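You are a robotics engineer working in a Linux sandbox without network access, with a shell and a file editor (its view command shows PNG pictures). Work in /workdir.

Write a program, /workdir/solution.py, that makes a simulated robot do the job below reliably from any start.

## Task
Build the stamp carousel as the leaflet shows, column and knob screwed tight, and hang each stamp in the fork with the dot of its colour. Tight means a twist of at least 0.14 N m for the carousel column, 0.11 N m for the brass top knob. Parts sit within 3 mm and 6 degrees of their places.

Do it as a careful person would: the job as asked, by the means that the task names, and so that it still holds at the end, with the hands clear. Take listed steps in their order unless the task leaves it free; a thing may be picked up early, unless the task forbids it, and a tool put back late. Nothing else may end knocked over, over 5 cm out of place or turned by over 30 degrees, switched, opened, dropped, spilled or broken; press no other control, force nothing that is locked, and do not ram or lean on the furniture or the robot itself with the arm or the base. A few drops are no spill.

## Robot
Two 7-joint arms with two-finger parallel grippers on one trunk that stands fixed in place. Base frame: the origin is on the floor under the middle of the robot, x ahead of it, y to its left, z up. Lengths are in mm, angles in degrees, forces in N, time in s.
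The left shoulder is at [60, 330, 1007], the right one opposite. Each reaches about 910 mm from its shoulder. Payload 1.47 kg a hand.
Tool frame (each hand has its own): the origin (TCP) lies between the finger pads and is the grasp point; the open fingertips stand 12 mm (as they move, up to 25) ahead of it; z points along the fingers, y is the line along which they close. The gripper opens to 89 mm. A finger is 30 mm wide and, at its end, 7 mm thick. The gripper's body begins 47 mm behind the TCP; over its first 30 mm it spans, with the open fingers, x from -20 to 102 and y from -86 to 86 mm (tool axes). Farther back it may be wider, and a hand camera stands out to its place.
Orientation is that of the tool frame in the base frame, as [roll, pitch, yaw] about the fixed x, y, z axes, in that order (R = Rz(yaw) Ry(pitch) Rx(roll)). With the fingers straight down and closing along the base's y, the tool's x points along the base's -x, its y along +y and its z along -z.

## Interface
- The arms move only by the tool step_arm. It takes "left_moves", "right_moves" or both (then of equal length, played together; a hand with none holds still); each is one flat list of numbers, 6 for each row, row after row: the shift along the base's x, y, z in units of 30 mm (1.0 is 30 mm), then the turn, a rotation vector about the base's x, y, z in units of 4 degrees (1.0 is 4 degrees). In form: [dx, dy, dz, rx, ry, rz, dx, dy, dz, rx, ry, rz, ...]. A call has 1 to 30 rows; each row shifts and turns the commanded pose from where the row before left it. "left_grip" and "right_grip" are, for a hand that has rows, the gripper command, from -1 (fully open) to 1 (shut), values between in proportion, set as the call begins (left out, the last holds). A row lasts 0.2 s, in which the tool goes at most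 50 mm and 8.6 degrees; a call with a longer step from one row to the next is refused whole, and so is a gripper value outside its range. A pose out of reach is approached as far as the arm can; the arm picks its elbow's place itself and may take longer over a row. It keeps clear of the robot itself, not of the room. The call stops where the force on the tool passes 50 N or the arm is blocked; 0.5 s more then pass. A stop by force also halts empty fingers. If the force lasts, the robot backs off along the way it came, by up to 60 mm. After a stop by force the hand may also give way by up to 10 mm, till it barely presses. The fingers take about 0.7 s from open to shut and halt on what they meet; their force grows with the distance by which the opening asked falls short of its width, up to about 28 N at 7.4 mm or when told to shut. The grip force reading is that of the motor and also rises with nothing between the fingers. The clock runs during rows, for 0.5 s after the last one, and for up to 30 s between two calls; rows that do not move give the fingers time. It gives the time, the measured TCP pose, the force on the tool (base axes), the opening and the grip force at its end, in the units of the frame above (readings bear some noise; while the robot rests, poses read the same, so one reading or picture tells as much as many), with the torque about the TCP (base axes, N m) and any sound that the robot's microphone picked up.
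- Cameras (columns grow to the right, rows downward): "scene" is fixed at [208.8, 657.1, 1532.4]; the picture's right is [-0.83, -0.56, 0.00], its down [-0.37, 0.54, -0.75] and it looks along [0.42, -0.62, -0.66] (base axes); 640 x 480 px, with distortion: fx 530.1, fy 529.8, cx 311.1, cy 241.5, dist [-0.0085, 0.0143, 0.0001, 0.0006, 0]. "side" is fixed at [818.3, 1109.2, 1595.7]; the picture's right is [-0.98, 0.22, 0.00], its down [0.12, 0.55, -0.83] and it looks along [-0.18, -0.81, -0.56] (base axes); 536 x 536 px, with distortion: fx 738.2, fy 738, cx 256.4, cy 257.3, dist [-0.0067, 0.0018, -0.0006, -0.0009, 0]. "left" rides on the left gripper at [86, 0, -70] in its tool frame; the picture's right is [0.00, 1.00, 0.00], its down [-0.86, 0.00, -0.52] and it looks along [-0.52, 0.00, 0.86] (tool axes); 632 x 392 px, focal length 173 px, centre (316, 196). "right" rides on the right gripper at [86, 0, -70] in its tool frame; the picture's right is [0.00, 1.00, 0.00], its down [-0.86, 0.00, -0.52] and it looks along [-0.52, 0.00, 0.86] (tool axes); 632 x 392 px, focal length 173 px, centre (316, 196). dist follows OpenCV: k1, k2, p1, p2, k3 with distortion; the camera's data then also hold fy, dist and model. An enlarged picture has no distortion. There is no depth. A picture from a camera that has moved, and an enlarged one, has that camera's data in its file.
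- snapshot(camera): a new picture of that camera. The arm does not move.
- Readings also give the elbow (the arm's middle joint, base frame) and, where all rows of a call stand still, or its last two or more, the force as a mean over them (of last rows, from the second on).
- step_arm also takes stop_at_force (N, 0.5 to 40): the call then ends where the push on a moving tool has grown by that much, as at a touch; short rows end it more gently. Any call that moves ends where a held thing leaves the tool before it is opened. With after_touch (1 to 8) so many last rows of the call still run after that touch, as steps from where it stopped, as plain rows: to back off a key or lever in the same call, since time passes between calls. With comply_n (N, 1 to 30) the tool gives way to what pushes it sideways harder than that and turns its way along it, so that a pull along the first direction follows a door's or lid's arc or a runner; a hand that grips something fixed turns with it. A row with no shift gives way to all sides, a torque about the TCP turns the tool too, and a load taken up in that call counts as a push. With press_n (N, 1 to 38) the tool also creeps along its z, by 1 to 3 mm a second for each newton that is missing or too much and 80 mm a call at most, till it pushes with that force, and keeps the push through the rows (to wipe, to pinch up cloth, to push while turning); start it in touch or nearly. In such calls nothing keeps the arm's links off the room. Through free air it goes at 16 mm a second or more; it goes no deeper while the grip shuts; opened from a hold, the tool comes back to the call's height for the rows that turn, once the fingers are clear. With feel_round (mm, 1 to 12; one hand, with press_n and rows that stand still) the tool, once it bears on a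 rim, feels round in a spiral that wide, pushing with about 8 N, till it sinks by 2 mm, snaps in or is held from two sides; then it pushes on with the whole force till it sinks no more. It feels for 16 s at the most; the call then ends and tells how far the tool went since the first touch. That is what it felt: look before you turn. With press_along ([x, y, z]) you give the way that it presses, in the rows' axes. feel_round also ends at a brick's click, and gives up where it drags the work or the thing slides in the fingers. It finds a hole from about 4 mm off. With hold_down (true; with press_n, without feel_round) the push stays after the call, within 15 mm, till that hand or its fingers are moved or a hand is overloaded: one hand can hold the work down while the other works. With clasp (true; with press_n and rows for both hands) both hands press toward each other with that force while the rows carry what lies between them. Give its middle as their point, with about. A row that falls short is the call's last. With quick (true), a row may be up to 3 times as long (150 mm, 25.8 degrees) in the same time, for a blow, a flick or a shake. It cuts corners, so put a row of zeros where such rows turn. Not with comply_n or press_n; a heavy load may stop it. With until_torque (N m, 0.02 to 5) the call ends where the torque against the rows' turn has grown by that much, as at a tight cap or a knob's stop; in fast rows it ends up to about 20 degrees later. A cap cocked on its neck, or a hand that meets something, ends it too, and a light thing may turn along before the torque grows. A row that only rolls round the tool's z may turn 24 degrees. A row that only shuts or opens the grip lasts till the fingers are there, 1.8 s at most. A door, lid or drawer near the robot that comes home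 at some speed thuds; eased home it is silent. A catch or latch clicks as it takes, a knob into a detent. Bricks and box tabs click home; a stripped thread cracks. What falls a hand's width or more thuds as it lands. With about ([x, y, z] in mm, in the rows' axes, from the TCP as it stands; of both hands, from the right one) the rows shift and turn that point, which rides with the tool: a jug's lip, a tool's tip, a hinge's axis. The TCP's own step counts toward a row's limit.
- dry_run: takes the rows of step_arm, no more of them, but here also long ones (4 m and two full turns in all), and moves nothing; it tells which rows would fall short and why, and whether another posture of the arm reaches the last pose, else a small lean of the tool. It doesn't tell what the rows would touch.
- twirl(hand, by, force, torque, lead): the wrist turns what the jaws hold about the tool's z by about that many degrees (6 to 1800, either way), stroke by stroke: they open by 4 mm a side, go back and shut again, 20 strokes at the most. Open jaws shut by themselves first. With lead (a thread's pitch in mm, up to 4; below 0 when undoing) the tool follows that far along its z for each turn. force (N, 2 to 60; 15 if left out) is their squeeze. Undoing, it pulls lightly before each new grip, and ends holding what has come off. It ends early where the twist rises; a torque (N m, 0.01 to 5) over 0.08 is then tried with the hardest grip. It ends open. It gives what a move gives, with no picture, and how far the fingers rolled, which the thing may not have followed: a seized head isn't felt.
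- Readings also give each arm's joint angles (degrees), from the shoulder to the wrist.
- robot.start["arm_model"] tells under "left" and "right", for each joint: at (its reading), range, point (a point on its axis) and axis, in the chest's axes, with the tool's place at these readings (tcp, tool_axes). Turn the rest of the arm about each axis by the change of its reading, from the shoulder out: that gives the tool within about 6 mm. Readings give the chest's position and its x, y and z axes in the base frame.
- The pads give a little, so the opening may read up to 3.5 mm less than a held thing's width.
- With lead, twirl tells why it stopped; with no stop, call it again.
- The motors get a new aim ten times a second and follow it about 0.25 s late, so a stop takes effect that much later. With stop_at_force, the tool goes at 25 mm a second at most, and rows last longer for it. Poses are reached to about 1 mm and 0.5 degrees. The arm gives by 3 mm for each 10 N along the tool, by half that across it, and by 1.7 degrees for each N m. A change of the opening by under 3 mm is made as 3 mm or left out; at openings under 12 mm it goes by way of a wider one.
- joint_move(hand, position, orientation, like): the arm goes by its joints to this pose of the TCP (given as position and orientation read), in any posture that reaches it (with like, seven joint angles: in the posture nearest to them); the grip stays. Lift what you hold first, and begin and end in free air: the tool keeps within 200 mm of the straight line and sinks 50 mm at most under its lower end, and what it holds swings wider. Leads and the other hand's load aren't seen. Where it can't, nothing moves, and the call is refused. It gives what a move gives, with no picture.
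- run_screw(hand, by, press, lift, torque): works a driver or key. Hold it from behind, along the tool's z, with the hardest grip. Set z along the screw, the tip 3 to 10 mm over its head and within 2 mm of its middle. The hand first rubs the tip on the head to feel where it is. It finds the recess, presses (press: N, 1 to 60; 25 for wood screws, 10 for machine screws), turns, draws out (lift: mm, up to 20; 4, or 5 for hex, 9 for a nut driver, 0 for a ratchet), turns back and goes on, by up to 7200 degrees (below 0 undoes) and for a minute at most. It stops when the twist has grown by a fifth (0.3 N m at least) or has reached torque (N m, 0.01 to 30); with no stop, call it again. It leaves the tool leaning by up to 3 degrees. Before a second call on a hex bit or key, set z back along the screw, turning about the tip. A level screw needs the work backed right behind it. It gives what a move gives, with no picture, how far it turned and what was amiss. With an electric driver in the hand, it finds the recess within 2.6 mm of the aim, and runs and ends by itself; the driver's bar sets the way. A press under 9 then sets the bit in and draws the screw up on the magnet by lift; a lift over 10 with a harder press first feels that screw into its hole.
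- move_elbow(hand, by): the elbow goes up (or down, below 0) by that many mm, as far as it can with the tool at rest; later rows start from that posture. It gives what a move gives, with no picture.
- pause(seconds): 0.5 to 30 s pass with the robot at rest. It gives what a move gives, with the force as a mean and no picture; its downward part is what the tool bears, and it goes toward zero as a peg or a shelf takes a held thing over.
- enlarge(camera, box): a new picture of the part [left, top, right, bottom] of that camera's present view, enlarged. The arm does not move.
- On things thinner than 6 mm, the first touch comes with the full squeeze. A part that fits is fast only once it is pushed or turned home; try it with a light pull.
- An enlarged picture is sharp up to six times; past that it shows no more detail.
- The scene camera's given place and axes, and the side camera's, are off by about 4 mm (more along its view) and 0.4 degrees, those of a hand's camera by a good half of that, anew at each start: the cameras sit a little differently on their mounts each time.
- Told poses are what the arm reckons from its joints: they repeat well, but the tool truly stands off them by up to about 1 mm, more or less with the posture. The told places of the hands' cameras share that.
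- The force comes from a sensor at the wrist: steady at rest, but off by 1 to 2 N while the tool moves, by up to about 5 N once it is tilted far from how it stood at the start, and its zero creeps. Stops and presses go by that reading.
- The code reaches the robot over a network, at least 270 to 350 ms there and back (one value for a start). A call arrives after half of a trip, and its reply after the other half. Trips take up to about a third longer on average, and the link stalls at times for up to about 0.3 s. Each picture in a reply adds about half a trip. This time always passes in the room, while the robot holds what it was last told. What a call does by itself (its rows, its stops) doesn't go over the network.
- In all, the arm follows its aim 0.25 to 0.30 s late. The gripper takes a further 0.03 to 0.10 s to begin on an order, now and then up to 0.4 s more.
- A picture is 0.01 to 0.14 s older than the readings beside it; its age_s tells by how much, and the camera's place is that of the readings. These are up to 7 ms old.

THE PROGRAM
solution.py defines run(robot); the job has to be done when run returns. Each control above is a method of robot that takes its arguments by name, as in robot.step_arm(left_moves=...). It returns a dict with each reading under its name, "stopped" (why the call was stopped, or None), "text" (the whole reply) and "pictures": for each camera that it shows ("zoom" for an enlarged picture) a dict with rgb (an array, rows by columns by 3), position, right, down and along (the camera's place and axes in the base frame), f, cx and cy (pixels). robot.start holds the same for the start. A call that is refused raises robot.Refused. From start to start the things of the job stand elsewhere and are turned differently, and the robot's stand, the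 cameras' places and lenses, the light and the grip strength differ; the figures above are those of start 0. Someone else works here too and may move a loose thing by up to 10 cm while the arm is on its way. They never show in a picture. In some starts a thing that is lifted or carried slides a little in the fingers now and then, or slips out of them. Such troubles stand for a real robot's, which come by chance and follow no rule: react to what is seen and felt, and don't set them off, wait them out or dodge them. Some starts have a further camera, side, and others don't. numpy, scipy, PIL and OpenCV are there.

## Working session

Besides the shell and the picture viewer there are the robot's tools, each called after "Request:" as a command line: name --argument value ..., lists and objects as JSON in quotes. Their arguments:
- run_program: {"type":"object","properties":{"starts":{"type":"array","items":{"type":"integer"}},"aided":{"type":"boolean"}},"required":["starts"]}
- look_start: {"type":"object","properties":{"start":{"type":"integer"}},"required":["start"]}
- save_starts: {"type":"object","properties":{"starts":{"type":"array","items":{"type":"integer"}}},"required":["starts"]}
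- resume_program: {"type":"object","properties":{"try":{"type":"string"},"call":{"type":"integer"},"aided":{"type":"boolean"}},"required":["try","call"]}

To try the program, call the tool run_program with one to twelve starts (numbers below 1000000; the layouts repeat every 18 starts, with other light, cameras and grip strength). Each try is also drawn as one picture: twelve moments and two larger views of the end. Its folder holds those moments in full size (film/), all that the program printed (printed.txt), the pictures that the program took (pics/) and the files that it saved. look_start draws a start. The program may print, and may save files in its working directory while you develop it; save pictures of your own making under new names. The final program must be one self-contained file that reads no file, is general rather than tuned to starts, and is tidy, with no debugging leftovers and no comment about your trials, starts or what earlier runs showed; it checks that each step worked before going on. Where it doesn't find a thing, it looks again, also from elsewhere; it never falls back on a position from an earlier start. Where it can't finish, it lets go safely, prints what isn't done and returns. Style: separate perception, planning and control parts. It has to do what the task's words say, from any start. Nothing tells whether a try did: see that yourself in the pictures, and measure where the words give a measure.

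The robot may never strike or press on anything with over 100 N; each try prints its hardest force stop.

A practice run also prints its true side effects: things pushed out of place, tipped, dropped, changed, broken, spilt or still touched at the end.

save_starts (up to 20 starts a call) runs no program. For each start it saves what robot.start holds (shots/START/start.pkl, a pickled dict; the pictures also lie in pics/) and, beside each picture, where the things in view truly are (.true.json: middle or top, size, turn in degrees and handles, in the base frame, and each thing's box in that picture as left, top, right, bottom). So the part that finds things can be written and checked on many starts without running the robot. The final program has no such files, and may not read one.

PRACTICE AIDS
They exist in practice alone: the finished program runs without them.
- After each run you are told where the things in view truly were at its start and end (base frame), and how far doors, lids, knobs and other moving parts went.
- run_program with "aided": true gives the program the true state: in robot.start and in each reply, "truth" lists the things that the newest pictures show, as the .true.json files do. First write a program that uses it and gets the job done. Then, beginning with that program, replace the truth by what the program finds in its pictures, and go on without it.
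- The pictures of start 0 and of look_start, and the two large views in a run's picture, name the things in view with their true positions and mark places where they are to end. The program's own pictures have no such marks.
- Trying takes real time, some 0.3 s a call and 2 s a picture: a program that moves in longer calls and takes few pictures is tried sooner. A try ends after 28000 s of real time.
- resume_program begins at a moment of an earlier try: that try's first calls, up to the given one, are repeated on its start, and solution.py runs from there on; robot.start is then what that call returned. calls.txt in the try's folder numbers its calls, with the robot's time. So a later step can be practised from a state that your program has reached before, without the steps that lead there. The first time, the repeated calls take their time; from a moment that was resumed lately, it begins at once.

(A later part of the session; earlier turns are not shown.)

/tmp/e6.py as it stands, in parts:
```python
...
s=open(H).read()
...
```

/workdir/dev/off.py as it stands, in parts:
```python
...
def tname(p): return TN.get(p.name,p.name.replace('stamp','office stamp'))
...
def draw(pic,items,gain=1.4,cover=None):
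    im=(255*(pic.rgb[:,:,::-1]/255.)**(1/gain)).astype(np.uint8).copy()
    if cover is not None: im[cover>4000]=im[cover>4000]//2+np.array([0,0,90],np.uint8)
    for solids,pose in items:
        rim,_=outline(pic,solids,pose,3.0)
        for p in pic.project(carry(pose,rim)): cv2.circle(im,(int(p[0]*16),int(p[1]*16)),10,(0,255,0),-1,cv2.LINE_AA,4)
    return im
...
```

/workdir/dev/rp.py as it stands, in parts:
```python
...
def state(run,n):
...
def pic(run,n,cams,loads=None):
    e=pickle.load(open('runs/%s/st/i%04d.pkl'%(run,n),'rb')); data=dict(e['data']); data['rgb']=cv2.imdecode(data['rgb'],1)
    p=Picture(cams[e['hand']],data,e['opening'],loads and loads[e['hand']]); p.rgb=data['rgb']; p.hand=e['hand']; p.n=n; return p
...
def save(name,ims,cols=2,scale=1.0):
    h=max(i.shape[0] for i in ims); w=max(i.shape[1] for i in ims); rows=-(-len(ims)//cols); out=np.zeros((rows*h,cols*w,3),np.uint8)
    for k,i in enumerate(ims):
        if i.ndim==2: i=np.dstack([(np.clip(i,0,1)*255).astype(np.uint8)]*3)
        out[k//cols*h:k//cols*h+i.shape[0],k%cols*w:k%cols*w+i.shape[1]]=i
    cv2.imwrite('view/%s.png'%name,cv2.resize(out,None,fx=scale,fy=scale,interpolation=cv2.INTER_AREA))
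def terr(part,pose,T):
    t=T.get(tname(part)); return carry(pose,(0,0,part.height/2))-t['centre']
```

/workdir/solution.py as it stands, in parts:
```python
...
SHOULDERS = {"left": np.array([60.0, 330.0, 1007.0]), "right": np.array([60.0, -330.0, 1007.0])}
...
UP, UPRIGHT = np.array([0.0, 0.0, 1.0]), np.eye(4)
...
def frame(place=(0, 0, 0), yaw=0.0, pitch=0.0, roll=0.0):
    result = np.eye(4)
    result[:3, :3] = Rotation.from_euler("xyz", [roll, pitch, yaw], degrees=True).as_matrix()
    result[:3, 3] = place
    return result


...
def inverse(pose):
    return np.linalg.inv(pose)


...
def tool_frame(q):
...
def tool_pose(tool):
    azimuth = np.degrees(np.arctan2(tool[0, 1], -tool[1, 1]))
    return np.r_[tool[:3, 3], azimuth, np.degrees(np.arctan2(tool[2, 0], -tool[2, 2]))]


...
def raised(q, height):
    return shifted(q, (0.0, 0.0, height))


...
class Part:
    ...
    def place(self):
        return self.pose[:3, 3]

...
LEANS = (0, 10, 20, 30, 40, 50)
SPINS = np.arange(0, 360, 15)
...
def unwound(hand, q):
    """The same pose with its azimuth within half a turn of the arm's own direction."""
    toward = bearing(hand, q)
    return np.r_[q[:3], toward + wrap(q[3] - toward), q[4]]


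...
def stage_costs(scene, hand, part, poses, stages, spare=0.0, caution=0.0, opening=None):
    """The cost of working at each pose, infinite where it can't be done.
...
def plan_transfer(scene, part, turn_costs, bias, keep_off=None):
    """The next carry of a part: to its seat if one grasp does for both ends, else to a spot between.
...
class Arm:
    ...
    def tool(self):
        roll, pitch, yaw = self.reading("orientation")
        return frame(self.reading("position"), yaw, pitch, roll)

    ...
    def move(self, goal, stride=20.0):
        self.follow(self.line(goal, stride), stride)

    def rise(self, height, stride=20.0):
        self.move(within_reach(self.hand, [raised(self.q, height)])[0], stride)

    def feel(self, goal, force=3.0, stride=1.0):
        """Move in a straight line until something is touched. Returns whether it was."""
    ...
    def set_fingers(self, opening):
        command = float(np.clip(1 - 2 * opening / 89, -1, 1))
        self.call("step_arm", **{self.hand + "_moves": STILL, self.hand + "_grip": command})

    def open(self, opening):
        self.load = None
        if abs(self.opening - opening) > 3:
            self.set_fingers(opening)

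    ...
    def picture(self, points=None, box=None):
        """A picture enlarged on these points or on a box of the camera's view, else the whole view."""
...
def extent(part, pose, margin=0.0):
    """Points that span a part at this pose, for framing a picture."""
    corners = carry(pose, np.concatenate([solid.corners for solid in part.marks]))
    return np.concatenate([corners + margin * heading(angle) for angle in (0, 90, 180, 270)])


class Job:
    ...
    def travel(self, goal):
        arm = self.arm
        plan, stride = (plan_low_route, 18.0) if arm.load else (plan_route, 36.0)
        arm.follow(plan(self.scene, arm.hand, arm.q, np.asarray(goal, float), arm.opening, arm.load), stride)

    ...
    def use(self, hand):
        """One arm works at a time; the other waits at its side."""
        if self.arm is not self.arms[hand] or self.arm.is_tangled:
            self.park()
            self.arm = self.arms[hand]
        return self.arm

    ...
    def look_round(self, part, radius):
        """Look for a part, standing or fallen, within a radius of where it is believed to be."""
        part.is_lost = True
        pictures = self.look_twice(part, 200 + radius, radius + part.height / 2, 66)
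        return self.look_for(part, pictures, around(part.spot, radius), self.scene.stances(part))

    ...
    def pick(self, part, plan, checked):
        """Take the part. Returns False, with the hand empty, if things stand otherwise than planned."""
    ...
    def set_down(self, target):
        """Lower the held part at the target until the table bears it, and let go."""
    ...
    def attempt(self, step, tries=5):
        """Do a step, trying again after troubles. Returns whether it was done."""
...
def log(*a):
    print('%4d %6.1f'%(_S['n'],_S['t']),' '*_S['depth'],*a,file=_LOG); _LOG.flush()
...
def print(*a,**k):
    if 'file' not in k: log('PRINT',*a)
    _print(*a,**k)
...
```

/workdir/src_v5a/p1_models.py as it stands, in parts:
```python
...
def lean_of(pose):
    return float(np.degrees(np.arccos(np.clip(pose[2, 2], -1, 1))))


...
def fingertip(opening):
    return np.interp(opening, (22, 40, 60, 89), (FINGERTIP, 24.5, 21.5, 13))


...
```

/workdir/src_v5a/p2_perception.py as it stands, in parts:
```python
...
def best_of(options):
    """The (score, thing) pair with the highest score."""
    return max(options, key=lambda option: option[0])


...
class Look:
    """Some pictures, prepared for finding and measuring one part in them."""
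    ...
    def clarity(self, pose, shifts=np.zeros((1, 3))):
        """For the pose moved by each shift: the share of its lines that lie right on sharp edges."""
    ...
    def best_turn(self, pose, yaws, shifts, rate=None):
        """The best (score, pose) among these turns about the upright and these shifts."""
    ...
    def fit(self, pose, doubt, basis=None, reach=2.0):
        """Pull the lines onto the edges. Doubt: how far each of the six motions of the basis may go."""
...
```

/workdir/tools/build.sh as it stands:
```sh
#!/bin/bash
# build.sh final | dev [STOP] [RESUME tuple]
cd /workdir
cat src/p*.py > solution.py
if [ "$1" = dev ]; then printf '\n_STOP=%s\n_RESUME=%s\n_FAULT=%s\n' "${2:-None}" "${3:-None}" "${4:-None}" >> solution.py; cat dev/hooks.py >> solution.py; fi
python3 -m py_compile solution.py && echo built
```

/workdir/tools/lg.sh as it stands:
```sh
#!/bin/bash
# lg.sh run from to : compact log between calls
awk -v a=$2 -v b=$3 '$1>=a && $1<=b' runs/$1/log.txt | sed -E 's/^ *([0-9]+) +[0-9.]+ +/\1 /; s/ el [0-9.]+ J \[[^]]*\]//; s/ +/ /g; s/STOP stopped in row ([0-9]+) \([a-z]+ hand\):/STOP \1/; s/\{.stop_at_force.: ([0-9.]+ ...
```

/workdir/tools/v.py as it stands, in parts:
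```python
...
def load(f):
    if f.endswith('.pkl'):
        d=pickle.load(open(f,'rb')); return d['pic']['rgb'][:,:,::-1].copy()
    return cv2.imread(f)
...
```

```bash
cd /workdir && export OMP_NUM_THREADS=1 OPENBLAS_NUM_THREADS=1
(python3 dev/t27.py 0 1 2 3 4 5 6 7 8 > /tmp/a.txt 2>&1 &) ; python3 dev/t27.py 9 10 11 12 13 14 15 16 17 > /tmp/b.txt 2>&1; sleep 20; cat /tmp/a.txt /tmp/b.txt | cut -c1-220
```

```text
0 [r88 lean99] [r236 lean99] [r206 lean0] final 1.6s
0 [r97 lean99] [r231 lean99] [r206 lean0] final 32.1s
0 [r125 lean0] final 0.1s
1 [r116 lean0] final 0.2s
1 [r115 lean88] [r261 lean88] [r259 lean0] final 1.6s
1 [r109 lean0] final 0.2s
2 [r120 lean88] [r248 lean0] final 2.8s
2 [r106 lean88] [r218 lean88] [r153 lean0] final 1.4s
2 [r104 lean99] [r205 lean99] [r218 lean0] final 2.0s
3 [r118 lean99] [r215 lean99] [r156 lean0] final 1.8s
3 [r104 lean88] [r234 lean88] [r179 lean0] final 1.5s
3 [r148 lean99] [r154 lean0] final 0.7s
4 [r120 lean0] final 0.2s
4 [r140 lean88] [r318 lean88] [r319 lean0] final 1.1s
4 [r110 lean0] final 0.2s
5 [r103 lean99] [r157 lean0] final 0.6s
5 [r78 lean0] STUCK 5.0s
5 [r138 lean0] final 0.2s
6 [r84 lean99] [r300 lean99] [r257 lean0] final 2.4s
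6 [r78 lean99] [r187 lean99] [r228 lean0] final 1.9s
6 [r107 lean99] [r184 lean0] final 0.6s
7 [r91 lean99] [r210 lean99] [r210 lean0] final 4.6s
7 [r136 lean99] [r215 lean99] [r185 lean0] final 1.4s
7 [r97 lean0] final 2.7s
8 [r134 lean0] final 0.2s
8 [r102 lean88] [r208 lean88] [r175 lean0] final 1.7s
8 [r136 lean88] [r168 lean0] final 0.5s
9 [r128 lean99] [r242 lean99] [r184 lean0] final 1.3s
9 [r143 lean99] [r159 lean0] final 0.5s
9 [r79 lean99] [r202 lean99] [r228 lean0] final 3.4s
10 [r113 lean88] [r225 lean88] [r173 lean0] final 1.9s
10 [r138 lean0] final 0.2s
10 [r100 lean0] final 0.2s
11 [r146 lean88] [r168 lean0] final 0.5s
11 [r113 lean0] final 0.1s
11 [r134 lean99] [r267 lean99] [r213 lean0] final 1.4s
12 [r88 lean0] [r159 lean0] final 2.5s
12 [r83 lean99] [r185 lean99] [r173 lean0] final 1.8s
12 [r106 lean99] [r185 lean99] [r156 lean0] final 26.4s
13 [r96 lean88] [r216 lean88] [r201 lean0] final 3.3s
13 [r136 lean88] [r215 lean88] [r251 lean0] final 1.3s
13 [r133 lean0] final 0.2s
14 [r139 lean99] [r237 lean99] [r173 lean0] final 1.4s
14 [r128 lean0] final 0.2s
14 [r130 lean99] [r255 lean99] [r233 lean0] final 1.5s
15 [r117 lean0] final 0.2s
15 [r100 lean0] final 0.2s
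15 [r138 lean0] final 0.2s
16 [r101 lean0] final 0.2s
16 [r139 lean0] final 0.2s
16 [r97 lean0] final 1.2s
17 [r91 lean99] [r250 lean99] [r276 lean0] final 5.6s
17 [r137 lean0] final 0.2s
17 [r109 lean88] [r234 lean88] [r172 lean0] final 1.3s
```

```bash
cd /workdir && for d in runs/017_*; do echo $d $(stat -c %y $d/st/step00.pkl | cut -c12-19) $(stat -c %y $d/st/step03.pkl 2>/dev/null| cut -c12-19) $(stat -c %y $d/log.txt | cut -c12-19) $(tail -1 $d/printed.txt); done; ls runs/017_start56; head -c 1500 runs/017_start56/calls.txt; tools/lg.sh 017_start56 50 75 200
```

```text
runs/017_start54 06:15:10 06:22:13 06:43:06 end t=1136 calls=373 cpu=41
runs/017_start55 06:15:36 06:22:32 06:48:08 end t=1256 calls=429 cpu=44
runs/017_start56 06:15:17 07:02:30 07:02:48 end t=1589 calls=474 cpu=734
runs/017_start57 06:15:17 06:22:27 06:43:06 end t=1096 calls=361 cpu=41
runs/017_start58 06:15:42 06:22:58 06:48:20 end t=1327 calls=463 cpu=50
runs/017_start59 06:14:52 06:21:24 06:41:50 end t=1056 calls=360 cpu=40
runs/017_start60 06:15:11 06:23:02 06:47:43 end t=1306 calls=469 cpu=50
runs/017_start61 06:14:50 06:21:54 06:41:23 end t=1091 calls=360 cpu=40
runs/017_start62 06:15:36 06:22:31 06:42:47 end t=1060 calls=360 cpu=42
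runs/017_start63 06:14:52 06:21:31 06:43:15 end t=1150 calls=392 cpu=43
runs/017_start64 06:14:52 06:21:37 07:10:50 end t=2348 calls=869 cpu=187
runs/017_start65 06:15:42 06:23:12 06:42:32 end t=1080 calls=380 cpu=43
calls.txt
film
film.png
fit
log.txt
pics
printed.txt
solution.py
st
1 2.4 s step_arm
2 9.3 s step_arm
3 10.8 s step_arm
4 12.7 s step_arm
5 19.6 s step_arm
6 20.0 s enlarge
7 23.5 s step_arm
8 23.9 s enlarge
9 27.1 s step_arm
10 30.0 s step_arm
11 30.4 s enlarge
12 33.9 s step_arm
13 34.2 s enlarge
14 38.7 s step_arm
15 39.0 s enlarge
16 42.4 s step_arm
17 42.7 s enlarge
18 46.6 s step_arm
19 47.0 s enlarge
20 48.9 s step_arm
21 49.2 s enlarge
22 53.6 s step_arm
23 53.9 s enlarge
24 56.8 s step_arm
25 57.2 s enlarge
26 59.3 s step_arm
27 59.6 s enlarge
28 66.3 s step_arm
29 71.2 s step_arm
30 71.6 s enlarge
31 74.9 s step_arm
32 75.3 s enlarge
33 80.7 s step_arm
34 81.0 s enlarge
35 84.5 s step_arm
36 84.9 s enlarge
37 88.6 s step_arm
38 89.0 s enlarge
39 92.7 s step_arm
40 93.1 s enlarge
41 96.6 s step_arm
42 97.0 s enlarge
43 104.3 s step_arm
44 104.7 s enlarge
45 108.2 s step_arm
46 108.5 s enlarge
47 111.6 s step_arm
48 114.6 s step_arm
49 115.0 s enlarge
50 118.5 s step_arm
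51 118.9 s enlarge
52 137.1 s step_arm
53 141.0 s step_arm
54 141.3 s snapshot
55 142.0 s enlarge
56 144.2 s step_arm
57 148.7 s step_arm
58 150.2 s step_arm
59 151.8 s step_arm
60 153.9 s step_arm
61 154.3 s enlarge
62 159.8 s step_arm
63 163.3 s step_arm
64 165.3 s step_arm
65 165.7 s enlarge
66 167.8 s step_arm
67 169.7 s step_arm
68 174.6 s step_arm
69 176.1 s step_arm
70 178.2 s step_arm
71 179.8 s step_arm
72 183.1 s step_arm
73 183.4 s enlarge
74 187.5 s step_arm
75 187.9 s enlarge
76 195.6 s step_arm
77 195.9 s enlarge
78 199.4 s step_arm
79 199.8 s enlarge
8050 . l 12 [ 469.5 59.3 1119.8 -0. 35. ] F [-0.2 -0.4 -0.5] tw 0.004 w 88.8 
51 seen wheel 0.90 [643.9 45.9 800. ] 53.0/0.0 ERR [-1.12 -0.08 -0.5 ] yaw 0.0 tilt 0
51 seen red stamp 0.85 [ 698.1 -412.8 800. ] 88.2/0.0 ERR [-1.93 1.18 0. ] yaw 0.2 tilt 0
51 seen yellow stamp 0.82 [ 654.1 -274.8 800. ] -74.9/0.0 ERR [-1.87 1.22 0. ] yaw -177.9 tilt 0
51 seen green stamp 0.82 [ 725.8 -304.7 800. ] -165.5/0.0 ERR [-2.22 0.29 0. ] yaw 179.5 tilt 0
51 seen blue stamp 0.80 [ 554.9 -229.8 800. ] -76.7/0.0 ERR [-1.12 0.24 0. ] yaw -178.7 tilt 0
51 seen purple stamp 0.71 [ 607.1 -392.9 800. ] 82.6/0.0 ERR [-1.86 1.14 0. ] yaw 179.6 tilt 0
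51 seen black stamp 0.85 [ 759.1 -406. 800. ] 87.6/0.0 ERR [-2.93 1.99 0. ] yaw 1.6 tilt 0
51 seen knob 0.92 [694.1 165.3 800. ] -0.0/0.0 ERR [-0.92 -0.67 0.3 ] yaw 0.0 tilt 0
51 seen column 0.69 [763.7 54.8 800. ] -0.0/0.0 ERR [-1.32 -0.15 0.5 ] yaw 0.0 tilt 0
51 === STEP 2 call 51
51 > fasten column
51 > mount column 5.50
51 > fetch column 
51 > pick column T(left to [-30. 20.] lean 0 [555. -39. 800.])False 
52 . l 1 {'left_grip': 0.011235955056179803} [ 469.5 59.5 1119.8 -0. 35.1] F [-0.2 -0.6 -0.6] tw 0.003 w 44.5 
53 . l 15 [761.5 55.2 995.2 -14.9 20.3] F [-0.1 -0.3 -0.7] tw 0.005 w 44.5 
55 seen column 0.76 [764.9 54.9 800. ] -0.0/0.0 ERR [-0.12 -0.14 0.5 ] yaw 0.0 tilt 0
55 > grip column [-35.2 0. 102.2] 165.9/160.0
56 . l 5 [762.7 55.7 974.8 -14.9 20.3] F [-0.2 -0.3 -0.4] tw 0.011 w 44.5 
57 . l 18 f4.0 [762.9 55.6 908.6 -14.9 19.9] F [-0.2 -0.1 -0.7] tw 0.009 w 44.5 
58 . l 3 [762.9 55.5 908.9 -14.9 19.9] F [-0.1 -0.2 -0.7] tw 0.002 w 44.5 
59 . l 1 {'left_grip': 1.0} [762.9 55.5 908.9 -14.9 19.9] F [-0.3 0. -0.7] tw 0.013 w 22.0 
60 . l 6 [762.9 55.6 924.8 -14.9 19.9] F [ 0. -0.3 -1.8] tw 0.010 w 22.0 
61 infingers 0.59 before ERR [-0.85 -0.78 0.15] yaw 0.0 tilt 0
61 load column d [-0.63 0. 1.75] rot [0. 0. 0.] end [-0.63 0. 1.75] w 22.0 ERR [-0.09 -0.94 -1.47] yaw 0.0 tilt 0
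61 < pick True 
61 > set_down [554.9 -38.8 800. ] -15.0/0.0
61 route 0.1s (762,55,13) (750,25,15) (734,-14,15) (705,-42,15) (673,-32,15) (633,-50,15) (593,-52,15) (553,-37,16)
62 . l 20 [553.5 -37.4 926.6 -29.6 19.9] F [-0.2 -0.1 -1.6] tw 0.012 w 10.0 
62 PRINT Trouble: the column slid far in the fingers
62 > recover
63 . l 13 f6.0 [553.5 -37.9 972.7 -29.6 19.9] F [-0.3 0.1 -1.9] tw 0.008 w 10.0 
63 > set_down [554.9 -38.8 800. ] -15.1/0.0
63 route 0.0s (553,-37,34) (553,-37,34) (553,-37,30) (553,-37,30) (553,-37,25) (553,-37,25) (553,-37,20) (553,-37,16)
64 . l 5 [553. -38. 953. -30.1 19.9] F [-0.5 -0.1 -1.5] tw 0.008 w 10.0 
65 infingers 0.10 before ERR [-18.86 9.19 -10.03] yaw 0.0 tilt 23
65 load column d [0. 0. 0.] rot [0. 0. 0.] end [0. 0. 0.] w 10.0 ERR [-18.26 8.86 -10.27] yaw 0.0 tilt 23
66 . l 4 [553.1 -38. 953.2 -30.1 19.9] F [-0.4 0. -1.5] tw 0.010 w 10.0 
67 . l 5 f3.0 [553.1 -37.6 942.7 -30.1 19.9] F [-0.1 0. -1.6] tw 0.012 w 10.0 
68 . l 30 f2.5 [553.6 -37.9 925.8 -30.1 20. ] F [ 0. -0.1 -0.3] tw 0.006 w 10.0 STOP 20 touch
68 > release
69 . l 1 {'left_grip': 0.011235955056179803} [553.6 -37.9 925.8 -30.1 20. ] F [-0.3 -0.1 -0.6] tw 0.001 w 43.9 ('heard', 'thud, thud') 
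70 . l 6 [553.1 -38.1 973.2 -30.1 20. ] F [-0.2 0.1 -0.6] tw 0.012 w 43.9 
70 > fasten column
70 > mount column 5.50
70 > fetch column 
70 > find column
70 > look_round column 130
71 . l 1 {'left_grip': -1.0} [553. -38.1 973.1 -30.1 20. ] F [-0.4 -0.3 -0.5] tw 0.012 w 88.8 
72 . l 12 [ 492.6 65.6 1090.8 4.9 15. ] F [-0.1 -0.2 -0.6] tw 0.010 w 88.8 
74 . l 15 [ 435.8 -15.5 1090.3 -75. 14.9] F [-0.7 0.2 -0.4] tw 0.001 w 88.8 
75 seen column 0.26 [488.5 12.5 800. ] -0.0/0.0 ERR [333.51 -92.47 812.5 ] yaw 0.0 tilt 90
75 seen column 0.51 [509.8 6.4 811. ] -90.1/90.0 ERR [ 354.62 -168.09 754. ] yaw 0.0 tilt 90
75 < look_round False 
75 > survey 
```

```bash
cd /workdir && cat > dev/x1.py <<'E'

def _build(s):
    s.attempt(s.get_ready); s.attempt(s.take_stock); S=s.scene; col=S.column
    rng=np.random.default_rng(int(abs(col.place[1])))
    # bring it to a free middle spot first
    try:
        pl=plan_transfer(S,col,None,np.zeros((2,len(LEANS),24)),S.leaflet)
        s.pick(col,pl,set()); s.set_down(pl.target)
        for lean in (-30,-14,3,16,33):
            s.look_round(col,20); best=[]
            for h in SHOULDERS:
                for az in SPINS:
                    t=tool_frame((*(col.place+(119+rng.uniform(-3,3))*UP),az,lean))@frame((rng.uniform(-7,7),0,-19)); q=tool_pose(t)
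                    c=stage_costs(S,h,col,q[None],[0*UP,60*UP])[0]+stage_costs(S,h,col,np.r_[q[:4],0][None],[50*UP])[0]
                    best.append((c,h,q))
            c,h,q=min(best,key=lambda b:b[0])
            if not np.isfinite(c): continue
            a=s.use(h); a.open(44); s.travel(raised(q,60)); q=unwound(h,q); a.move(q); a.set_fingers(0); log('PIN',lean,a.opening)
            a.rise(40); up=a.q
            for tilt,dz in ((0,0),(lean,-10)):
                a.move(raised(np.r_[up[:4],tilt],dz)); a.load=(col,inverse(tool_frame((0,0,0,0,0)))@frame(-(119+19)*UP)); a.grip_width=a.opening; keep,col.pose=col.pose,None
                a.picture(extent(col,a.tool@a.load[1],70)); log('DATA'); a.load=None; col.pose=keep
            a.move(raised(q,6)); a.feel(raised(q,-3),2.5); a.open(44); a.rise(60)
    except Trouble as t: print(t)
    return []
Job.build=_build
E
tools/build.sh dev && cat dev/x1.py >> solution.py
```

```text
built
```

Request:
run_program --starts '[56,54,55,57,60,62]' --aided true

```text
start 56: the program ran to its end; ended at 224 s after 95 calls; force stops 0; side effects: none; picture: runs/018_start56/film.png
truly, at the start (base frame, mm): iron carousel foot middle [675.0, -134.0, 819.0], turned 20.0 degrees; carousel wheel middle [645.0, 46.0, 811.0], turned -97.0 degrees; red office stamp middle [700.0, -414.0, 837.0], turned 88.0 degrees; yellow office stamp middle [656.0, -276.0, 837.0], turned 103.0 degrees; green office stamp middle [728.0, -305.0, 837.0], turned 15.0 degrees; blue office stamp middle [556.0, -230.0, 837.0], turned 102.0 degrees; purple office stamp middle [609.0, -394.0, 837.0], turned -97.0 degrees; black office stamp middle [762.0, -408.0, 837.0], turned 86.0 degrees; carousel column middle [765.0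, 55.0, 869.0], turned -32.0 degrees; brass top knob middle [695.0, 166.0, 813.0], turned -161.0 degrees
truly, at the end (base frame, mm): iron carousel foot middle [675.0, -134.0, 819.0], turned 20.0 degrees; carousel wheel middle [645.0, 46.0, 811.0], turned -97.0 degrees; red office stamp middle [700.0, -414.0, 837.0], turned 88.0 degrees; yellow office stamp middle [656.0, -276.0, 837.0], turned 103.0 degrees; green office stamp middle [728.0, -305.0, 837.0], turned 15.0 degrees; blue office stamp middle [556.0, -230.0, 837.0], turned 102.0 degrees; purple office stamp middle [609.0, -394.0, 837.0], turned -97.0 degrees; black office stamp middle [762.0, -408.0, 837.0], turned 86.0 degrees; carousel column middle [767.0, 62.0, 869.0], turned -32.0 degrees; brass top knob middle [695.0, 166.0, 813.0], turned -161.0 degrees
truly, parts that move: top tissue drawer slides from 0 (shut) to 336 (open) mm: 0 at the start, 0 to 0 on the way, 0 at the end; top card drawer slides from 0 (shut) to 336 (open) mm: 0 at the start, 0 to 0 on the way, 0 at the end
The carousel is built.
CHECK column [ 92. 196.  50.] wheel [-30. 180.  -8.] knob [ 20. 300.  -6.] red [224.5 -79.   82.9   0. ] yellow [ 86.7 -79.  110.6   0. ] green [122.4 -79.   -2.2   0. ] blue [ 96.3 -79.  153.1   0. ] purple [211.6 -79.  -82.8   0. ] black [230.9 -79.   68.4   0. ]
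end t=222 calls=92 cpu=28

start 54: the program ran to its end; ended at 360 s after 167 calls; force stops 0; side effects: none; picture: runs/018_start54/film.png
truly, at the start (base frame, mm): iron carousel foot middle [675.0, 92.0, 819.0], turned 159.0 degrees; carousel wheel middle [571.0, 346.0, 811.0], turned -111.0 degrees; red office stamp middle [589.0, -125.0, 837.0], turned -68.0 degrees; yellow office stamp middle [521.0, 45.0, 837.0], turned 61.0 degrees; green office stamp middle [586.0, -257.0, 837.0], turned 92.0 degrees; blue office stamp middle [708.0, -124.0, 837.0], turned -100.0 degrees; purple office stamp middle [733.0, -284.0, 837.0], turned 148.0 degrees; black office stamp middle [790.0, -194.0, 837.0], turned -102.0 degrees; carousel column middle [729.0, 321.0, 869.0], turned 5.0 degrees; brass top knob middle [761.0, 393.0, 813.0], turned 35.0 degrees
truly, at the end (base frame, mm): iron carousel foot middle [675.0, 92.0, 819.0], turned 159.0 degrees; carousel wheel middle [571.0, 346.0, 811.0], turned -111.0 degrees; red office stamp middle [589.0, -125.0, 837.0], turned -68.0 degrees; yellow office stamp middle [521.0, 45.0, 837.0], turned 61.0 degrees; green office stamp middle [586.0, -257.0, 837.0], turned 92.0 degrees; blue office stamp middle [708.0, -124.0, 837.0], turned -100.0 degrees; purple office stamp middle [733.0, -284.0, 837.0], turned 148.0 degrees; black office stamp middle [790.0, -194.0, 837.0], turned -102.0 degrees; carousel column middle [655.0, 237.0, 869.0], turned -10.0 degrees; brass top knob middle [761.0, 393.0, 813.0], turned 35.0 degrees
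truly, parts that move: top tissue drawer slides from 0 (shut) to 336 (open) mm: 0 at the start, 0 to 0 on the way, 0 at the end; top card drawer slides from 0 (shut) to 336 (open) mm: 0 at the start, 0 to 0 on the way, 0 at the end
The carousel is built.
CHECK column [-20. 145.  50.] wheel [-104.  254.   -8.] knob [ 86. 301.  -6.] red [176.8 -79.  -46.4   0. ] yellow [104.4 -79.  134.    0. ] green [303.6 -79.  106.3   0. ] blue [ 161.9  -79.  -108.7    0. ] purple [323.8 -79.  139.2   0. ] black [ 251.7  -79.  -123.9    0. ]
end t=359 calls=164 cpu=32

start 55: the program ran to its end; ended at 357 s after 162 calls; force stops 0; side effects: none; picture: runs/018_start55/film.png
truly, at the start (base frame, mm): iron carousel foot middle [564.0, 144.0, 819.0], turned 4.0 degrees; carousel wheel middle [544.0, 399.0, 811.0], turned 3.0 degrees; red office stamp middle [717.0, -266.0, 837.0], turned -61.0 degrees; yellow office stamp middle [586.0, -14.0, 837.0], turned -32.0 degrees; green office stamp middle [654.0, -170.0, 837.0], turned 91.0 degrees; blue office stamp middle [509.0, -265.0, 837.0], turned -53.0 degrees; purple office stamp middle [565.0, -79.0, 837.0], turned -97.0 degrees; black office stamp middle [475.0, -63.0, 837.0], turned -99.0 degrees; carousel column middle [700.0, 287.0, 869.0], turned -37.0 degrees; brass top knob middle [465.0, 159.0, 813.0], turned -12.0 degrees
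truly, at the end (base frame, mm): iron carousel foot middle [564.0, 144.0, 819.0], turned 4.0 degrees; carousel wheel middle [544.0, 399.0, 811.0], turned 3.0 degrees; red office stamp middle [717.0, -266.0, 837.0], turned -61.0 degrees; yellow office stamp middle [586.0, -14.0, 837.0], turned -32.0 degrees; green office stamp middle [654.0, -170.0, 837.0], turned 91.0 degrees; blue office stamp middle [509.0, -265.0, 837.0], turned -53.0 degrees; purple office stamp middle [565.0, -79.0, 837.0], turned -97.0 degrees; black office stamp middle [475.0, -63.0, 837.0], turned -99.0 degrees; carousel column middle [608.0, 283.0, 869.0], turned -52.0 degrees; brass top knob middle [465.0, 159.0, 813.0], turned -12.0 degrees
truly, parts that move: top tissue drawer slides from 0 (shut) to 336 (open) mm: 0 at the start, 0 to 0 on the way, 0 at the end; top card drawer slides from 0 (shut) to 336 (open) mm: 0 at the start, 0 to 0 on the way, 0 at the end
The carousel is built.
CHECK column [ 44. 139.  50.] wheel [-20. 255.  -8.] knob [-99.  15.  -6.] red [381.  -79.  -81.5   0. ] yellow [102.9 -79.  -39.9   0. ] green [270. -79.  75.   0.] blue [356.1 -79.  -45.3   0. ] purple [166.4 -79.  -97.3   0. ] black [168.7 -79.  -75.7   0. ]
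end t=356 calls=159 cpu=31

start 57: the program ran to its end; ended at 369 s after 164 calls; force stops 0; side effects: none; picture: runs/018_start57/film.png
truly, at the start (base frame, mm): iron carousel foot middle [635.0, 9.0, 819.0], turned -103.0 degrees; carousel wheel middle [521.0, 196.0, 811.0], turned -94.0 degrees; red office stamp middle [501.0, -100.0, 837.0], turned 30.0 degrees; yellow office stamp middle [552.0, -230.0, 837.0], turned -14.0 degrees; green office stamp middle [647.0, -271.0, 837.0], turned -20.0 degrees; blue office stamp middle [740.0, -239.0, 837.0], turned 115.0 degrees; purple office stamp middle [469.0, 45.0, 837.0], turned 125.0 degrees; black office stamp middle [639.0, -119.0, 837.0], turned -118.0 degrees; carousel column middle [675.0, 300.0, 869.0], turned 31.0 degrees; brass top knob middle [579.0, 311.0, 813.0], turned -70.0 degrees
truly, at the end (base frame, mm): iron carousel foot middle [635.0, 9.0, 819.0], turned -103.0 degrees; carousel wheel middle [521.0, 196.0, 811.0], turned -94.0 degrees; red office stamp middle [501.0, -100.0, 837.0], turned 30.0 degrees; yellow office stamp middle [552.0, -230.0, 837.0], turned -14.0 degrees; green office stamp middle [647.0, -271.0, 837.0], turned -20.0 degrees; blue office stamp middle [740.0, -239.0, 837.0], turned 115.0 degrees; purple office stamp middle [469.0, 45.0, 837.0], turned 125.0 degrees; black office stamp middle [639.0, -119.0, 837.0], turned -118.0 degrees; carousel column middle [634.0, 170.0, 869.0], turned 16.0 degrees; brass top knob middle [579.0, 311.0, 813.0], turned -70.0 degrees
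truly, parts that move: top tissue drawer slides from 0 (shut) to 336 (open) mm: 0 at the start, 0 to 0 on the way, 0 at the end; top card drawer slides from 0 (shut) to 336 (open) mm: 0 at the start, 0 to 0 on the way, 0 at the end
The carousel is built.
CHECK column [ -1. 161.  50.] wheel [-114.  187.   -8.] knob [-56. 302.  -6.] red [116.1 -79.   80.9   0. ] yellow [196.4 -79.    5.2   0. ] green [223.7 -79.  -22.5   0. ] blue [212.7 -79.   92.1   0. ] purple [ 113.3  -79.  -132.8    0. ] black [  71.5  -79.  -119.8    0. ]
end t=368 calls=161 cpu=33

start 60: the program ran to its end; ended at 369 s after 165 calls; force stops 0; side effects: none; picture: runs/018_start60/film.png
truly, at the start (base frame, mm): iron carousel foot middle [625.0, 26.0, 819.0], turned -94.0 degrees; carousel wheel middle [604.0, 302.0, 811.0], turned 163.0 degrees; red office stamp middle [605.0, -168.0, 837.0], turned -104.0 degrees; yellow office stamp middle [584.0, 162.0, 837.0], turned -176.0 degrees; green office stamp middle [704.0, -167.0, 837.0], turned -118.0 degrees; blue office stamp middle [673.0, -262.0, 837.0], turned -172.0 degrees; purple office stamp middle [604.0, -242.0, 837.0], turned 117.0 degrees; black office stamp middle [528.0, -91.0, 837.0], turned -120.0 degrees; carousel column middle [734.0, 259.0, 869.0], turned 4.0 degrees; brass top knob middle [629.0, -96.0, 813.0], turned -117.0 degrees; stamp carousel leaflet middle [850.0, -3.0, 933.0], turned -88.0 degrees
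truly, at the end (base frame, mm): iron carousel foot middle [625.0, 26.0, 819.0], turned -94.0 degrees; carousel wheel middle [604.0, 302.0, 811.0], turned 163.0 degrees; red office stamp middle [605.0, -168.0, 837.0], turned -104.0 degrees; yellow office stamp middle [584.0, 162.0, 837.0], turned -176.0 degrees; green office stamp middle [704.0, -167.0, 837.0], turned -118.0 degrees; blue office stamp middle [673.0, -262.0, 837.0], turned -172.0 degrees; purple office stamp middle [604.0, -242.0, 837.0], turned 117.0 degrees; black office stamp middle [528.0, -91.0, 837.0], turned -120.0 degrees; carousel column middle [662.0, 176.0, 869.0], turned -6.0 degrees; brass top knob middle [629.0, -96.0, 813.0], turned -117.0 degrees
truly, parts that move: top tissue drawer slides from 0 (shut) to 336 (open) mm: 0 at the start, 0 to 0 on the way, 0 at the end; top card drawer slides from 0 (shut) to 336 (open) mm: 0 at the start, 0 to 0 on the way, 0 at the end
The carousel is built.
CHECK column [ 37. 150.  50.] wheel [-21. 276.  -8.] knob [   4. -122.   -6.] red [138.4 -79.  -98.1   0. ] yellow [ 85.4 -79.  -12.8   0. ] green [ 151.9  -79.  -140.3    0. ] blue [235.4 -79.  178.5   0. ] purple [212.2 -79.  121.5   0. ] black [ 95.4 -79.  -80.3   0. ]
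end t=367 calls=162 cpu=33

start 62: the program ran to its end; ended at 363 s after 164 calls; force stops 0; side effects: none; picture: runs/018_start62/film.png
truly, at the start (base frame, mm): iron carousel foot middle [524.0, 93.0, 819.0], turned -77.0 degrees; carousel wheel middle [569.0, 287.0, 811.0], turned 85.0 degrees; red office stamp middle [486.0, -77.0, 837.0], turned 170.0 degrees; yellow office stamp middle [702.0, -259.0, 837.0], turned -145.0 degrees; green office stamp middle [577.0, -253.0, 837.0], turned 170.0 degrees; blue office stamp middle [543.0, -33.0, 837.0], turned 73.0 degrees; purple office stamp middle [673.0, -90.0, 837.0], turned -166.0 degrees; black office stamp middle [564.0, -180.0, 837.0], turned -38.0 degrees; carousel column middle [693.0, 168.0, 869.0], turned 24.0 degrees; brass top knob middle [714.0, 275.0, 813.0], turned -41.0 degrees
truly, at the end (base frame, mm): iron carousel foot middle [524.0, 93.0, 819.0], turned -77.0 degrees; carousel wheel middle [569.0, 287.0, 811.0], turned 85.0 degrees; red office stamp middle [486.0, -77.0, 837.0], turned 170.0 degrees; yellow office stamp middle [702.0, -259.0, 837.0], turned -145.0 degrees; green office stamp middle [577.0, -253.0, 837.0], turned 170.0 degrees; blue office stamp middle [543.0, -33.0, 837.0], turned 73.0 degrees; purple office stamp middle [673.0, -90.0, 837.0], turned -166.0 degrees; black office stamp middle [564.0, -180.0, 837.0], turned -38.0 degrees; carousel column middle [662.0, 148.0, 869.0], turned 53.0 degrees; brass top knob middle [714.0, 275.0, 813.0], turned -41.0 degrees
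truly, parts that move: top tissue drawer slides from 0 (shut) to 336 (open) mm: 0 at the start, 0 to 0 on the way, 0 at the end; top card drawer slides from 0 (shut) to 336 (open) mm: 0 at the start, 0 to 0 on the way, 0 at the end
The carousel is built.
CHECK column [138.  55.  50.] wheel [ 45. 194.  -8.] knob [190. 182.  -6.] red [ 117.6  -79.  -177.4    0. ] yellow [ 337.8  -79.  -171.8    0. ] green [293.4 -79.  161.3   0. ] blue [ 70.8 -79.   64.4   0. ] purple [179.4 -79.  154.8   0. ] black [219.3 -79.  -46.3   0. ]
end t=361 calls=161 cpu=32
```

```bash
cd /workdir; tools/lg.sh 018_start56 52 95 170 | tail -60; grep -h "PIN" runs/018_*/log.txt | awk '{printf "%s %s; ", $4,$5}'
```

```text
58 . l 18 f4.0 [762.9 55.9 908.2 -15.2 20.2] F [ 0. -0.2 -0.7] tw 0.013 w 44.5 
59 . l 3 [762.9 55.8 908.5 -15.2 20.2] F [ 0. -0.3 -0.7] tw 0.002 w 44.5 
60 . l 1 {'left_grip': 1.0} [762.6 55.9 908.4 -15. 19.8] F [-0.3 -0.2 -0.7] tw 0.006 w 22.0 
61 . l 6 [762.7 55.1 931.4 -15. 19.9] F [ 0. -0.1 -2. ] tw 0.009 w 22.0 
62 infingers 0.58 before ERR [-1.28 0.19 -0.85] yaw 0.0 tilt 0
62 load column d [-0.51 0.01 1.42] rot [ 0. 0. -0.] end [-0.51 0.01 1.42] w 22.0 ERR [-0.29 -0.17 -2.12] yaw 0.0 tilt 0
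62 < pick True 
62 > set_down [766. 62. 800.] -0.0/0.0
62 route 0.0s (762,55,21) (762,55,21) (762,55,21) (762,55,21) (763,58,22) (763,58,22) (763,58,22) (763,62,22)
63 . l 4 [763.9 61.4 933.5 -15. 19.9] F [-0.2 -0.1 -1.6] tw 0.010 w 22.0 
64 infingers 0.54 before ERR [-0.96 -0.67 -2.08] yaw 0.0 tilt 0
64 load column d [ 0.02 -0. -0.05] rot [-0. -0. 0.] end [ 0.02 -0. -0.05] w 22.0 ERR [-0.09 -0.87 -1.97] yaw 0.0 tilt 0
65 . l 4 [763.1 62.8 932.9 -15.1 20.3] F [-0.3 -0.2 -1.9] tw 0.004 w 22.0 
66 . l 8 f3.0 [763.7 62.4 915. -15.1 20.3] F [-0.2 -0.3 -1.5] tw -0.001 w 22.0 
67 . l 30 f2.5 [764. 61.8 908.1 -15.1 20.3] F [-0.2 -0.3 0.1] tw 0.009 w 22.0 STOP 11 touch
67 > release
68 . l 1 {'left_grip': 0.011235955056179803} [764. 61.8 908.1 -15.1 20.3] F [-0.5 -0.2 -0.3] tw 0.003 w 43.9 
69 . l 8 [764. 61.9 982.9 -15.1 20.3] F [-0.1 0. -0.8] tw 0.013 w 43.9 
69 > look_round column 20
70 . l 1 {'left_grip': -1.0} [764. 62. 982.8 -15.1 20.3] F [-0.1 -0.2 -0.8] tw 0.014 w 88.8 
71 . l 9 [685.7 107.3 987.1 22.2 15.1] F [-0.1 -0.2 -0.5] tw 0.010 w 88.8 
73 . l 15 [673.5 70. 986.8 -57.5 14.9] F [-0.5 0.4 -0.5] tw 0.007 w 88.8 
74 seen column 0.78 [766.5 61.1 800. ] -0.0/0.0 ERR [-0.48 -0.91 0.5 ] yaw 0.0 tilt 0
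74 seen column 0.26 [796.2 41.7 811. ] 146.5/90.0 ERR [-28.77 18.13 -58. ] yaw 0.0 tilt 0
74 < look_round True 
74 > look_round column 20
75 . l 5 [677. 83.1 986.6 -66.4 15.2] F [-0.5 0.3 -0.3] tw 0.006 w 88.8 
77 . l 15 [692.9 119.2 986.7 13.6 14.9] F [ 0. -0.4 -0.8] tw 0.007 w 88.8 
78 seen column 0.74 [766.7 61.3 800. ] -0.0/0.0 ERR [-0.32 -0.71 0.5 ] yaw 0.0 tilt 0
78 seen column 0.26 [710.5 -12.2 811. ] 51.9/90.0 ERR [-13.69 -19.51 -58. ] yaw 0.0 tilt 0
78 < look_round True 
78 > look_round column 20
79 . l 5 [699.4 126.4 986.8 8.3 14.9] F [-0.2 -0.1 -0.8] tw 0.013 w 88.8 
81 . l 15 [679.7 93.1 987.2 -71.9 14.9] F [-0.4 0.2 -0.5] tw 0.002 w 88.8 
82 seen column 0.71 [766.6 61.2 800. ] -0.0/0.0 ERR [-0.44 -0.76 0.5 ] yaw 0.0 tilt 0
82 seen column 0.23 [710.7 -11.1 811. ] 51.9/90.0 ERR [-13.45 -18.39 -58. ] yaw 0.0 tilt 0
82 < look_round True 
82 > look_round column 20
83 . l 4 [679.7 92.9 987. -72.4 14.9] F [-0.7 0. -0.5] tw 0.003 w 88.8 
85 . l 15 [700.5 126. 987.5 7.3 15. ] F [-0.2 -0.5 -0.8] tw 0.009 w 88.8 
86 seen column 0.76 [766.8 61.1 800. ] -0.0/0.0 ERR [-0.17 -0.93 0.5 ] yaw 0.0 tilt 0
86 seen column 0.24 [708.9 -8.7 811. ] 46.8/90.0 ERR [-10.59 -20.04 -58. ] yaw 0.0 tilt 0
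86 < look_round True 
86 > look_round column 20
87 . l 7 [682.7 100.6 986.9 26.5 15.1] F [-0.1 -0.4 -0.6] tw 0.006 w 88.8 
89 . l 15 [673.6 63.7 986.3 -53.2 15.1] F [-0.4 0.1 -0.5] tw -0.000 w 88.8 
90 seen column 0.80 [766.5 60.9 800. ] -0.0/0.0 ERR [-0.5 -1.13 0.5 ] yaw 0.0 tilt 0
90 seen column 0.28 [799.6 97.1 811. ] -134.2/90.0 ERR [-15.88 -14.68 -58. ] yaw 0.0 tilt 0
90 < look_round True 
90 === STEP 2 call 90
90 > park
91 . l 22 [ 400.5 500.6 1130.3 24.9 0. ] F [-0.3 -0.2 -0.5] tw 0.010 w 88.8 
92 . l joint 0 {'position': [400.0, 500.0, 1130.0], 'orientation': [180.0, 0.0, 24.999999999999996], 'like': [26.56505117707799, -0.0, -0.0, 107.9, -0.0, 89.6, -0.0]} [ 3
92 PRINT The carousel is built.
92 FINAL red [224.51 -79. 82.9 0. ]
92 FINAL yellow [ 86.67 -79. 110.62 0. ]
92 FINAL green [122.43 -79. -2.22 0. ]
92 FINAL blue [ 96.3 -79. 153.11 0. ]
92 FINAL purple [211.65 -79. -82.76 0. ]
92 FINAL black [230.88 -79. 68.38 0. ]
-30 9.9; -14 9.9; 3 9.9; 16 9.9; 33 9.9; -30 9.9; -14 9.9; 3 9.9; 16 9.9; 33 9.9; -30 10.1; -14 10.1; 3 10.1; 16 10.1; 33 10.1; -30 9.9; -14 9.9; 3 9.9; 16 9.9; 33 9.9; -30 10.0; -14 10.0; 3 10.0; 16 10.0; 33 10.0; 
```

```bash
cd /workdir && cat > dev/t30.py <<'E'
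exec(open('/workdir/dev/rp.py').read())
import re
def find_swung(scene, picture):
    part, grasp = picture.load
    look, pivot = Look(scene, part, [picture]), picture.tool @ frame((fingertip(picture.opening) - 9) * UP)
    shifts = np.stack(np.meshgrid(np.arange(-15, 16, 1.5), 0, np.arange(-21, 22, 1.5)), -1).reshape(-1, 3) @ pivot[:3, :3].T
    swings = [pivot @ frame(pitch=swing) @ inverse(pivot) @ picture.tool @ grasp for swing in range(-60, 61, 2)]
    R=[look.best_turn(each, (0,), shifts) for each in swings]
    _, pose = best_of(R)
    pose = look.fit(pose, (1.5, 0.5, 1.5, 0.5, 3, 0), pivot)
    return look.clarity(pose)[0], inverse(picture.tool) @ pose, R
ims=[]
for run in ['018_start%d'%k for k in (54,55,57,60,62)]:
    L=open('runs/%s/log.txt'%run).read().split('\n'); lean=None; k=0
    for l in L:
        if ' PIN ' in l: lean=int(l.split()[3]); k=0
        if l.endswith('DATA'):
            n=int(l.split()[0]); S,cams,loads,T,by=state(run,n); p=pic(run,n,cams,loads); part=p.load[0]; t=time.time()
            s,g,R=find_swung(S,p); pose=p.tool@g; tt=T[tname(part)]
            second=max(r[0] for r in R if abs(tool_pose(inverse(inverse(p.tool)@r[1]))[4]-tool_pose(inverse(g))[4])>8)
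            print(run[-2:],n,lean,k,'score %.2f second %.2f'%(s,second),'swing %.1f'%tool_pose(inverse(g))[4],'lean %.1f true %d'%(lean_of(pose),tt['tilt']),terr(part,pose,T),'%.1fs'%(time.time()-t)); k+=1
            if run[-2:] in('54','60'): ims.append(draw(p,[(part.solids,pose)]))
save('k',ims[:12],3,0.8)
E
python3 dev/t30.py
```

```text
54 84 -30 0 score 0.78 second 0.79 swing -29.7 lean 29.7 true 30 [ 0.22  0.53 -1.57] 0.6s
54 86 -30 1 score 0.82 second 0.81 swing -29.2 lean 0.9 true 0 [-0.14  0.05 -1.44] 0.6s
54 102 -14 0 score 0.82 second 0.74 swing -13.4 lean 13.2 true 14 [ 0.37  0.58 -0.22] 0.6s
54 104 -14 1 score 0.58 second 0.51 swing -13.7 lean 0.7 true 0 [ 0.36  0.87 -1.4 ] 0.6s
54 120 3 0 score 0.70 second 0.66 swing 1.7 lean 1.8 true 3 [1.2  0.46 5.3 ] 0.6s
54 122 3 1 score 0.77 second 0.68 swing 1.4 lean 1.6 true 0 [-0.22  1.43  3.05] 0.6s
54 138 16 0 score 0.76 second 0.61 swing 14.7 lean 14.7 true 16 [ -8.96   2.5  -16.41] 0.6s
54 140 16 1 score 0.64 second 0.64 swing 10.8 lean 5.1 true 0 [ -3.16   1.72 -17.73] 0.7s
54 156 33 0 score 0.25 second 0.38 swing 42.8 lean 42.9 true 32 [-6.01  6.55 -0.12] 0.7s
54 158 33 1 score 0.37 second 0.40 swing 30.8 lean 2.1 true 0 [ -1.84   2.61 -16.76] 0.7s
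55 80 -30 0 score 0.83 second 0.82 swing -37.0 lean 37.0 true 30 [-3.75  5.3  -5.86] 0.7s
55 82 -30 1 score 0.81 second 0.78 swing -37.3 lean 7.4 true 0 [-4.15  6.59 -0.77] 0.6s
55 98 -14 0 score 0.80 second 0.75 swing -13.1 lean 13.0 true 14 [ 1.49 -0.35  0.22] 0.6s
55 100 -14 1 score 0.78 second 0.74 swing -12.4 lean 1.6 true 0 [2.79 0.33 1.67] 0.6s
55 116 3 0 score 0.81 second 0.69 swing 4.7 lean 4.8 true 3 [ 7.01 -0.58  9.69] 0.6s
55 118 3 1 score 0.78 second 0.69 swing 5.4 lean 2.6 true 1 [ 7.74 -0.27 12.33] 0.6s
55 134 16 0 score 0.72 second 0.57 swing 15.0 lean 14.7 true 16 [ -7.45  -0.43 -12.07] 0.6s
55 136 16 1 score 0.72 second 0.55 swing 15.4 lean 0.7 true 0 [ -2.9   -0.37 -10.51] 0.6s
55 152 33 0 score 0.48 second 0.46 swing 35.8 lean 35.6 true 34 [-10.53  -6.11 -19.84] 0.6s
55 154 33 1 score 0.39 second 0.46 swing 34.4 lean 1.7 true 1 [ 0.12  0.31 -1.45] 0.6s
57 81 -30 0 score 0.67 second 0.77 swing -41.7 lean 41.7 true 30 [-0.95  9.26 -6.61] 0.6s
57 83 -30 1 score 0.74 second 0.82 swing -37.6 lean 7.7 true 0 [ 0.14 -2.72 14.89] 0.6s
57 99 -14 0 score 0.71 second 0.72 swing -12.9 lean 12.9 true 14 [ 0.7  -1.21  1.  ] 0.5s
57 101 -14 1 score 0.81 second 0.73 swing -13.1 lean 1.1 true 0 [ 0.41 -1.31  0.16] 0.6s
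57 117 3 0 score 0.72 second 0.70 swing -2.5 lean 2.4 true 3 [-11.14   2.48 -13.01] 0.6s
57 119 3 1 score 0.26 second 0.66 swing 47.8 lean 45.1 true 0 [-25.36   7.14  10.91] 0.6s
57 135 16 0 score 0.73 second 0.53 swing 14.0 lean 13.8 true 16 [-12.27   3.54 -20.04] 0.6s
57 137 16 1 score 0.80 second 0.62 swing 15.0 lean 0.9 true 0 [ -4.32   2.04 -16.1 ] 0.6s
57 153 33 0 score 0.28 second 0.34 swing 32.9 lean 32.8 true 33 [-2.14  3.77 -4.99] 0.5s
57 155 33 1 score 0.35 second 0.34 swing -33.6 lean 66.3 true 0 [ 26.24 -43.12  40.63] 0.5s
60 82 -30 0 score 0.69 second 0.69 swing -20.8 lean 20.7 true 27 [ 0.57  4.19 -2.18] 0.4s
60 84 -30 1 score 0.80 second 0.72 swing -26.4 lean 3.5 true 3 [-0.73 -0.57 -0.73] 0.5s
60 100 -14 0 score 0.67 second 0.60 swing -13.7 lean 13.4 true 14 [ 0.29  0.84 -1.12] 0.4s
60 102 -14 1 score 0.45 second 0.46 swing 39.9 lean 53.7 true 0 [-18.01 -30.03  12.5 ] 0.4s
60 118 3 0 score 0.78 second 0.68 swing 3.7 lean 3.8 true 3 [1.12 0.24 0.62] 0.4s
60 120 3 1 score 0.76 second 0.63 swing 3.5 lean 0.9 true 0 [ 0.06  0.27 -0.92] 0.4s
60 136 16 0 score 0.72 second 0.50 swing 14.2 lean 14.2 true 16 [ -9.72   2.52 -16.75] 0.4s
60 138 16 1 score 0.68 second 0.52 swing 15.4 lean 0.9 true 1 [-0.94  1.16 -6.22] 0.5s
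60 154 33 0 score 0.31 second 0.38 swing 40.7 lean 40.6 true 33 [ -9.2    9.57 -17.7 ] 0.5s
60 156 33 1 score 0.27 second 0.36 swing 43.7 lean 10.5 true 0 [-3.2   3.75  5.87] 0.5s
62 82 -30 0 score 0.76 second 0.78 swing -37.5 lean 37.7 true 30 [ 1.28  7.63 -4.15] 0.5s
62 84 -30 1 score 0.70 second 0.80 swing -39.0 lean 9.2 true 0 [ 0.34  0.36 14.09] 0.5s
62 100 -14 0 score 0.79 second 0.71 swing -13.1 lean 13.2 true 14 [0.66 0.56 0.  ] 0.5s
62 102 -14 1 score 0.79 second 0.69 swing -17.5 lean 3.7 true 0 [  0.39  10.61 -12.02] 0.5s
62 118 3 0 score 0.79 second 0.67 swing 2.9 lean 3.1 true 3 [-1.09  1.22 -3.09] 0.5s
62 120 3 1 score 0.82 second 0.72 swing 3.5 lean 0.9 true 1 [0.49 0.96 0.4 ] 0.5s
62 136 16 0 score 0.78 second 0.62 swing 14.5 lean 14.5 true 16 [-10.15   4.63 -18.27] 0.5s
62 138 16 1 score 0.79 second 0.60 swing 15.6 lean 0.5 true 0 [ -2.13   1.46 -13.84] 0.5s
62 154 33 0 score 0.28 second 0.35 swing 37.1 lean 37.1 true 31 [ -4.24   0.28 -13.81] 0.5s
62 156 33 1 score 0.33 second 0.39 swing 43.0 lean 10.4 true 2 [ -0.76   0.84 -13.79] 0.4s
```

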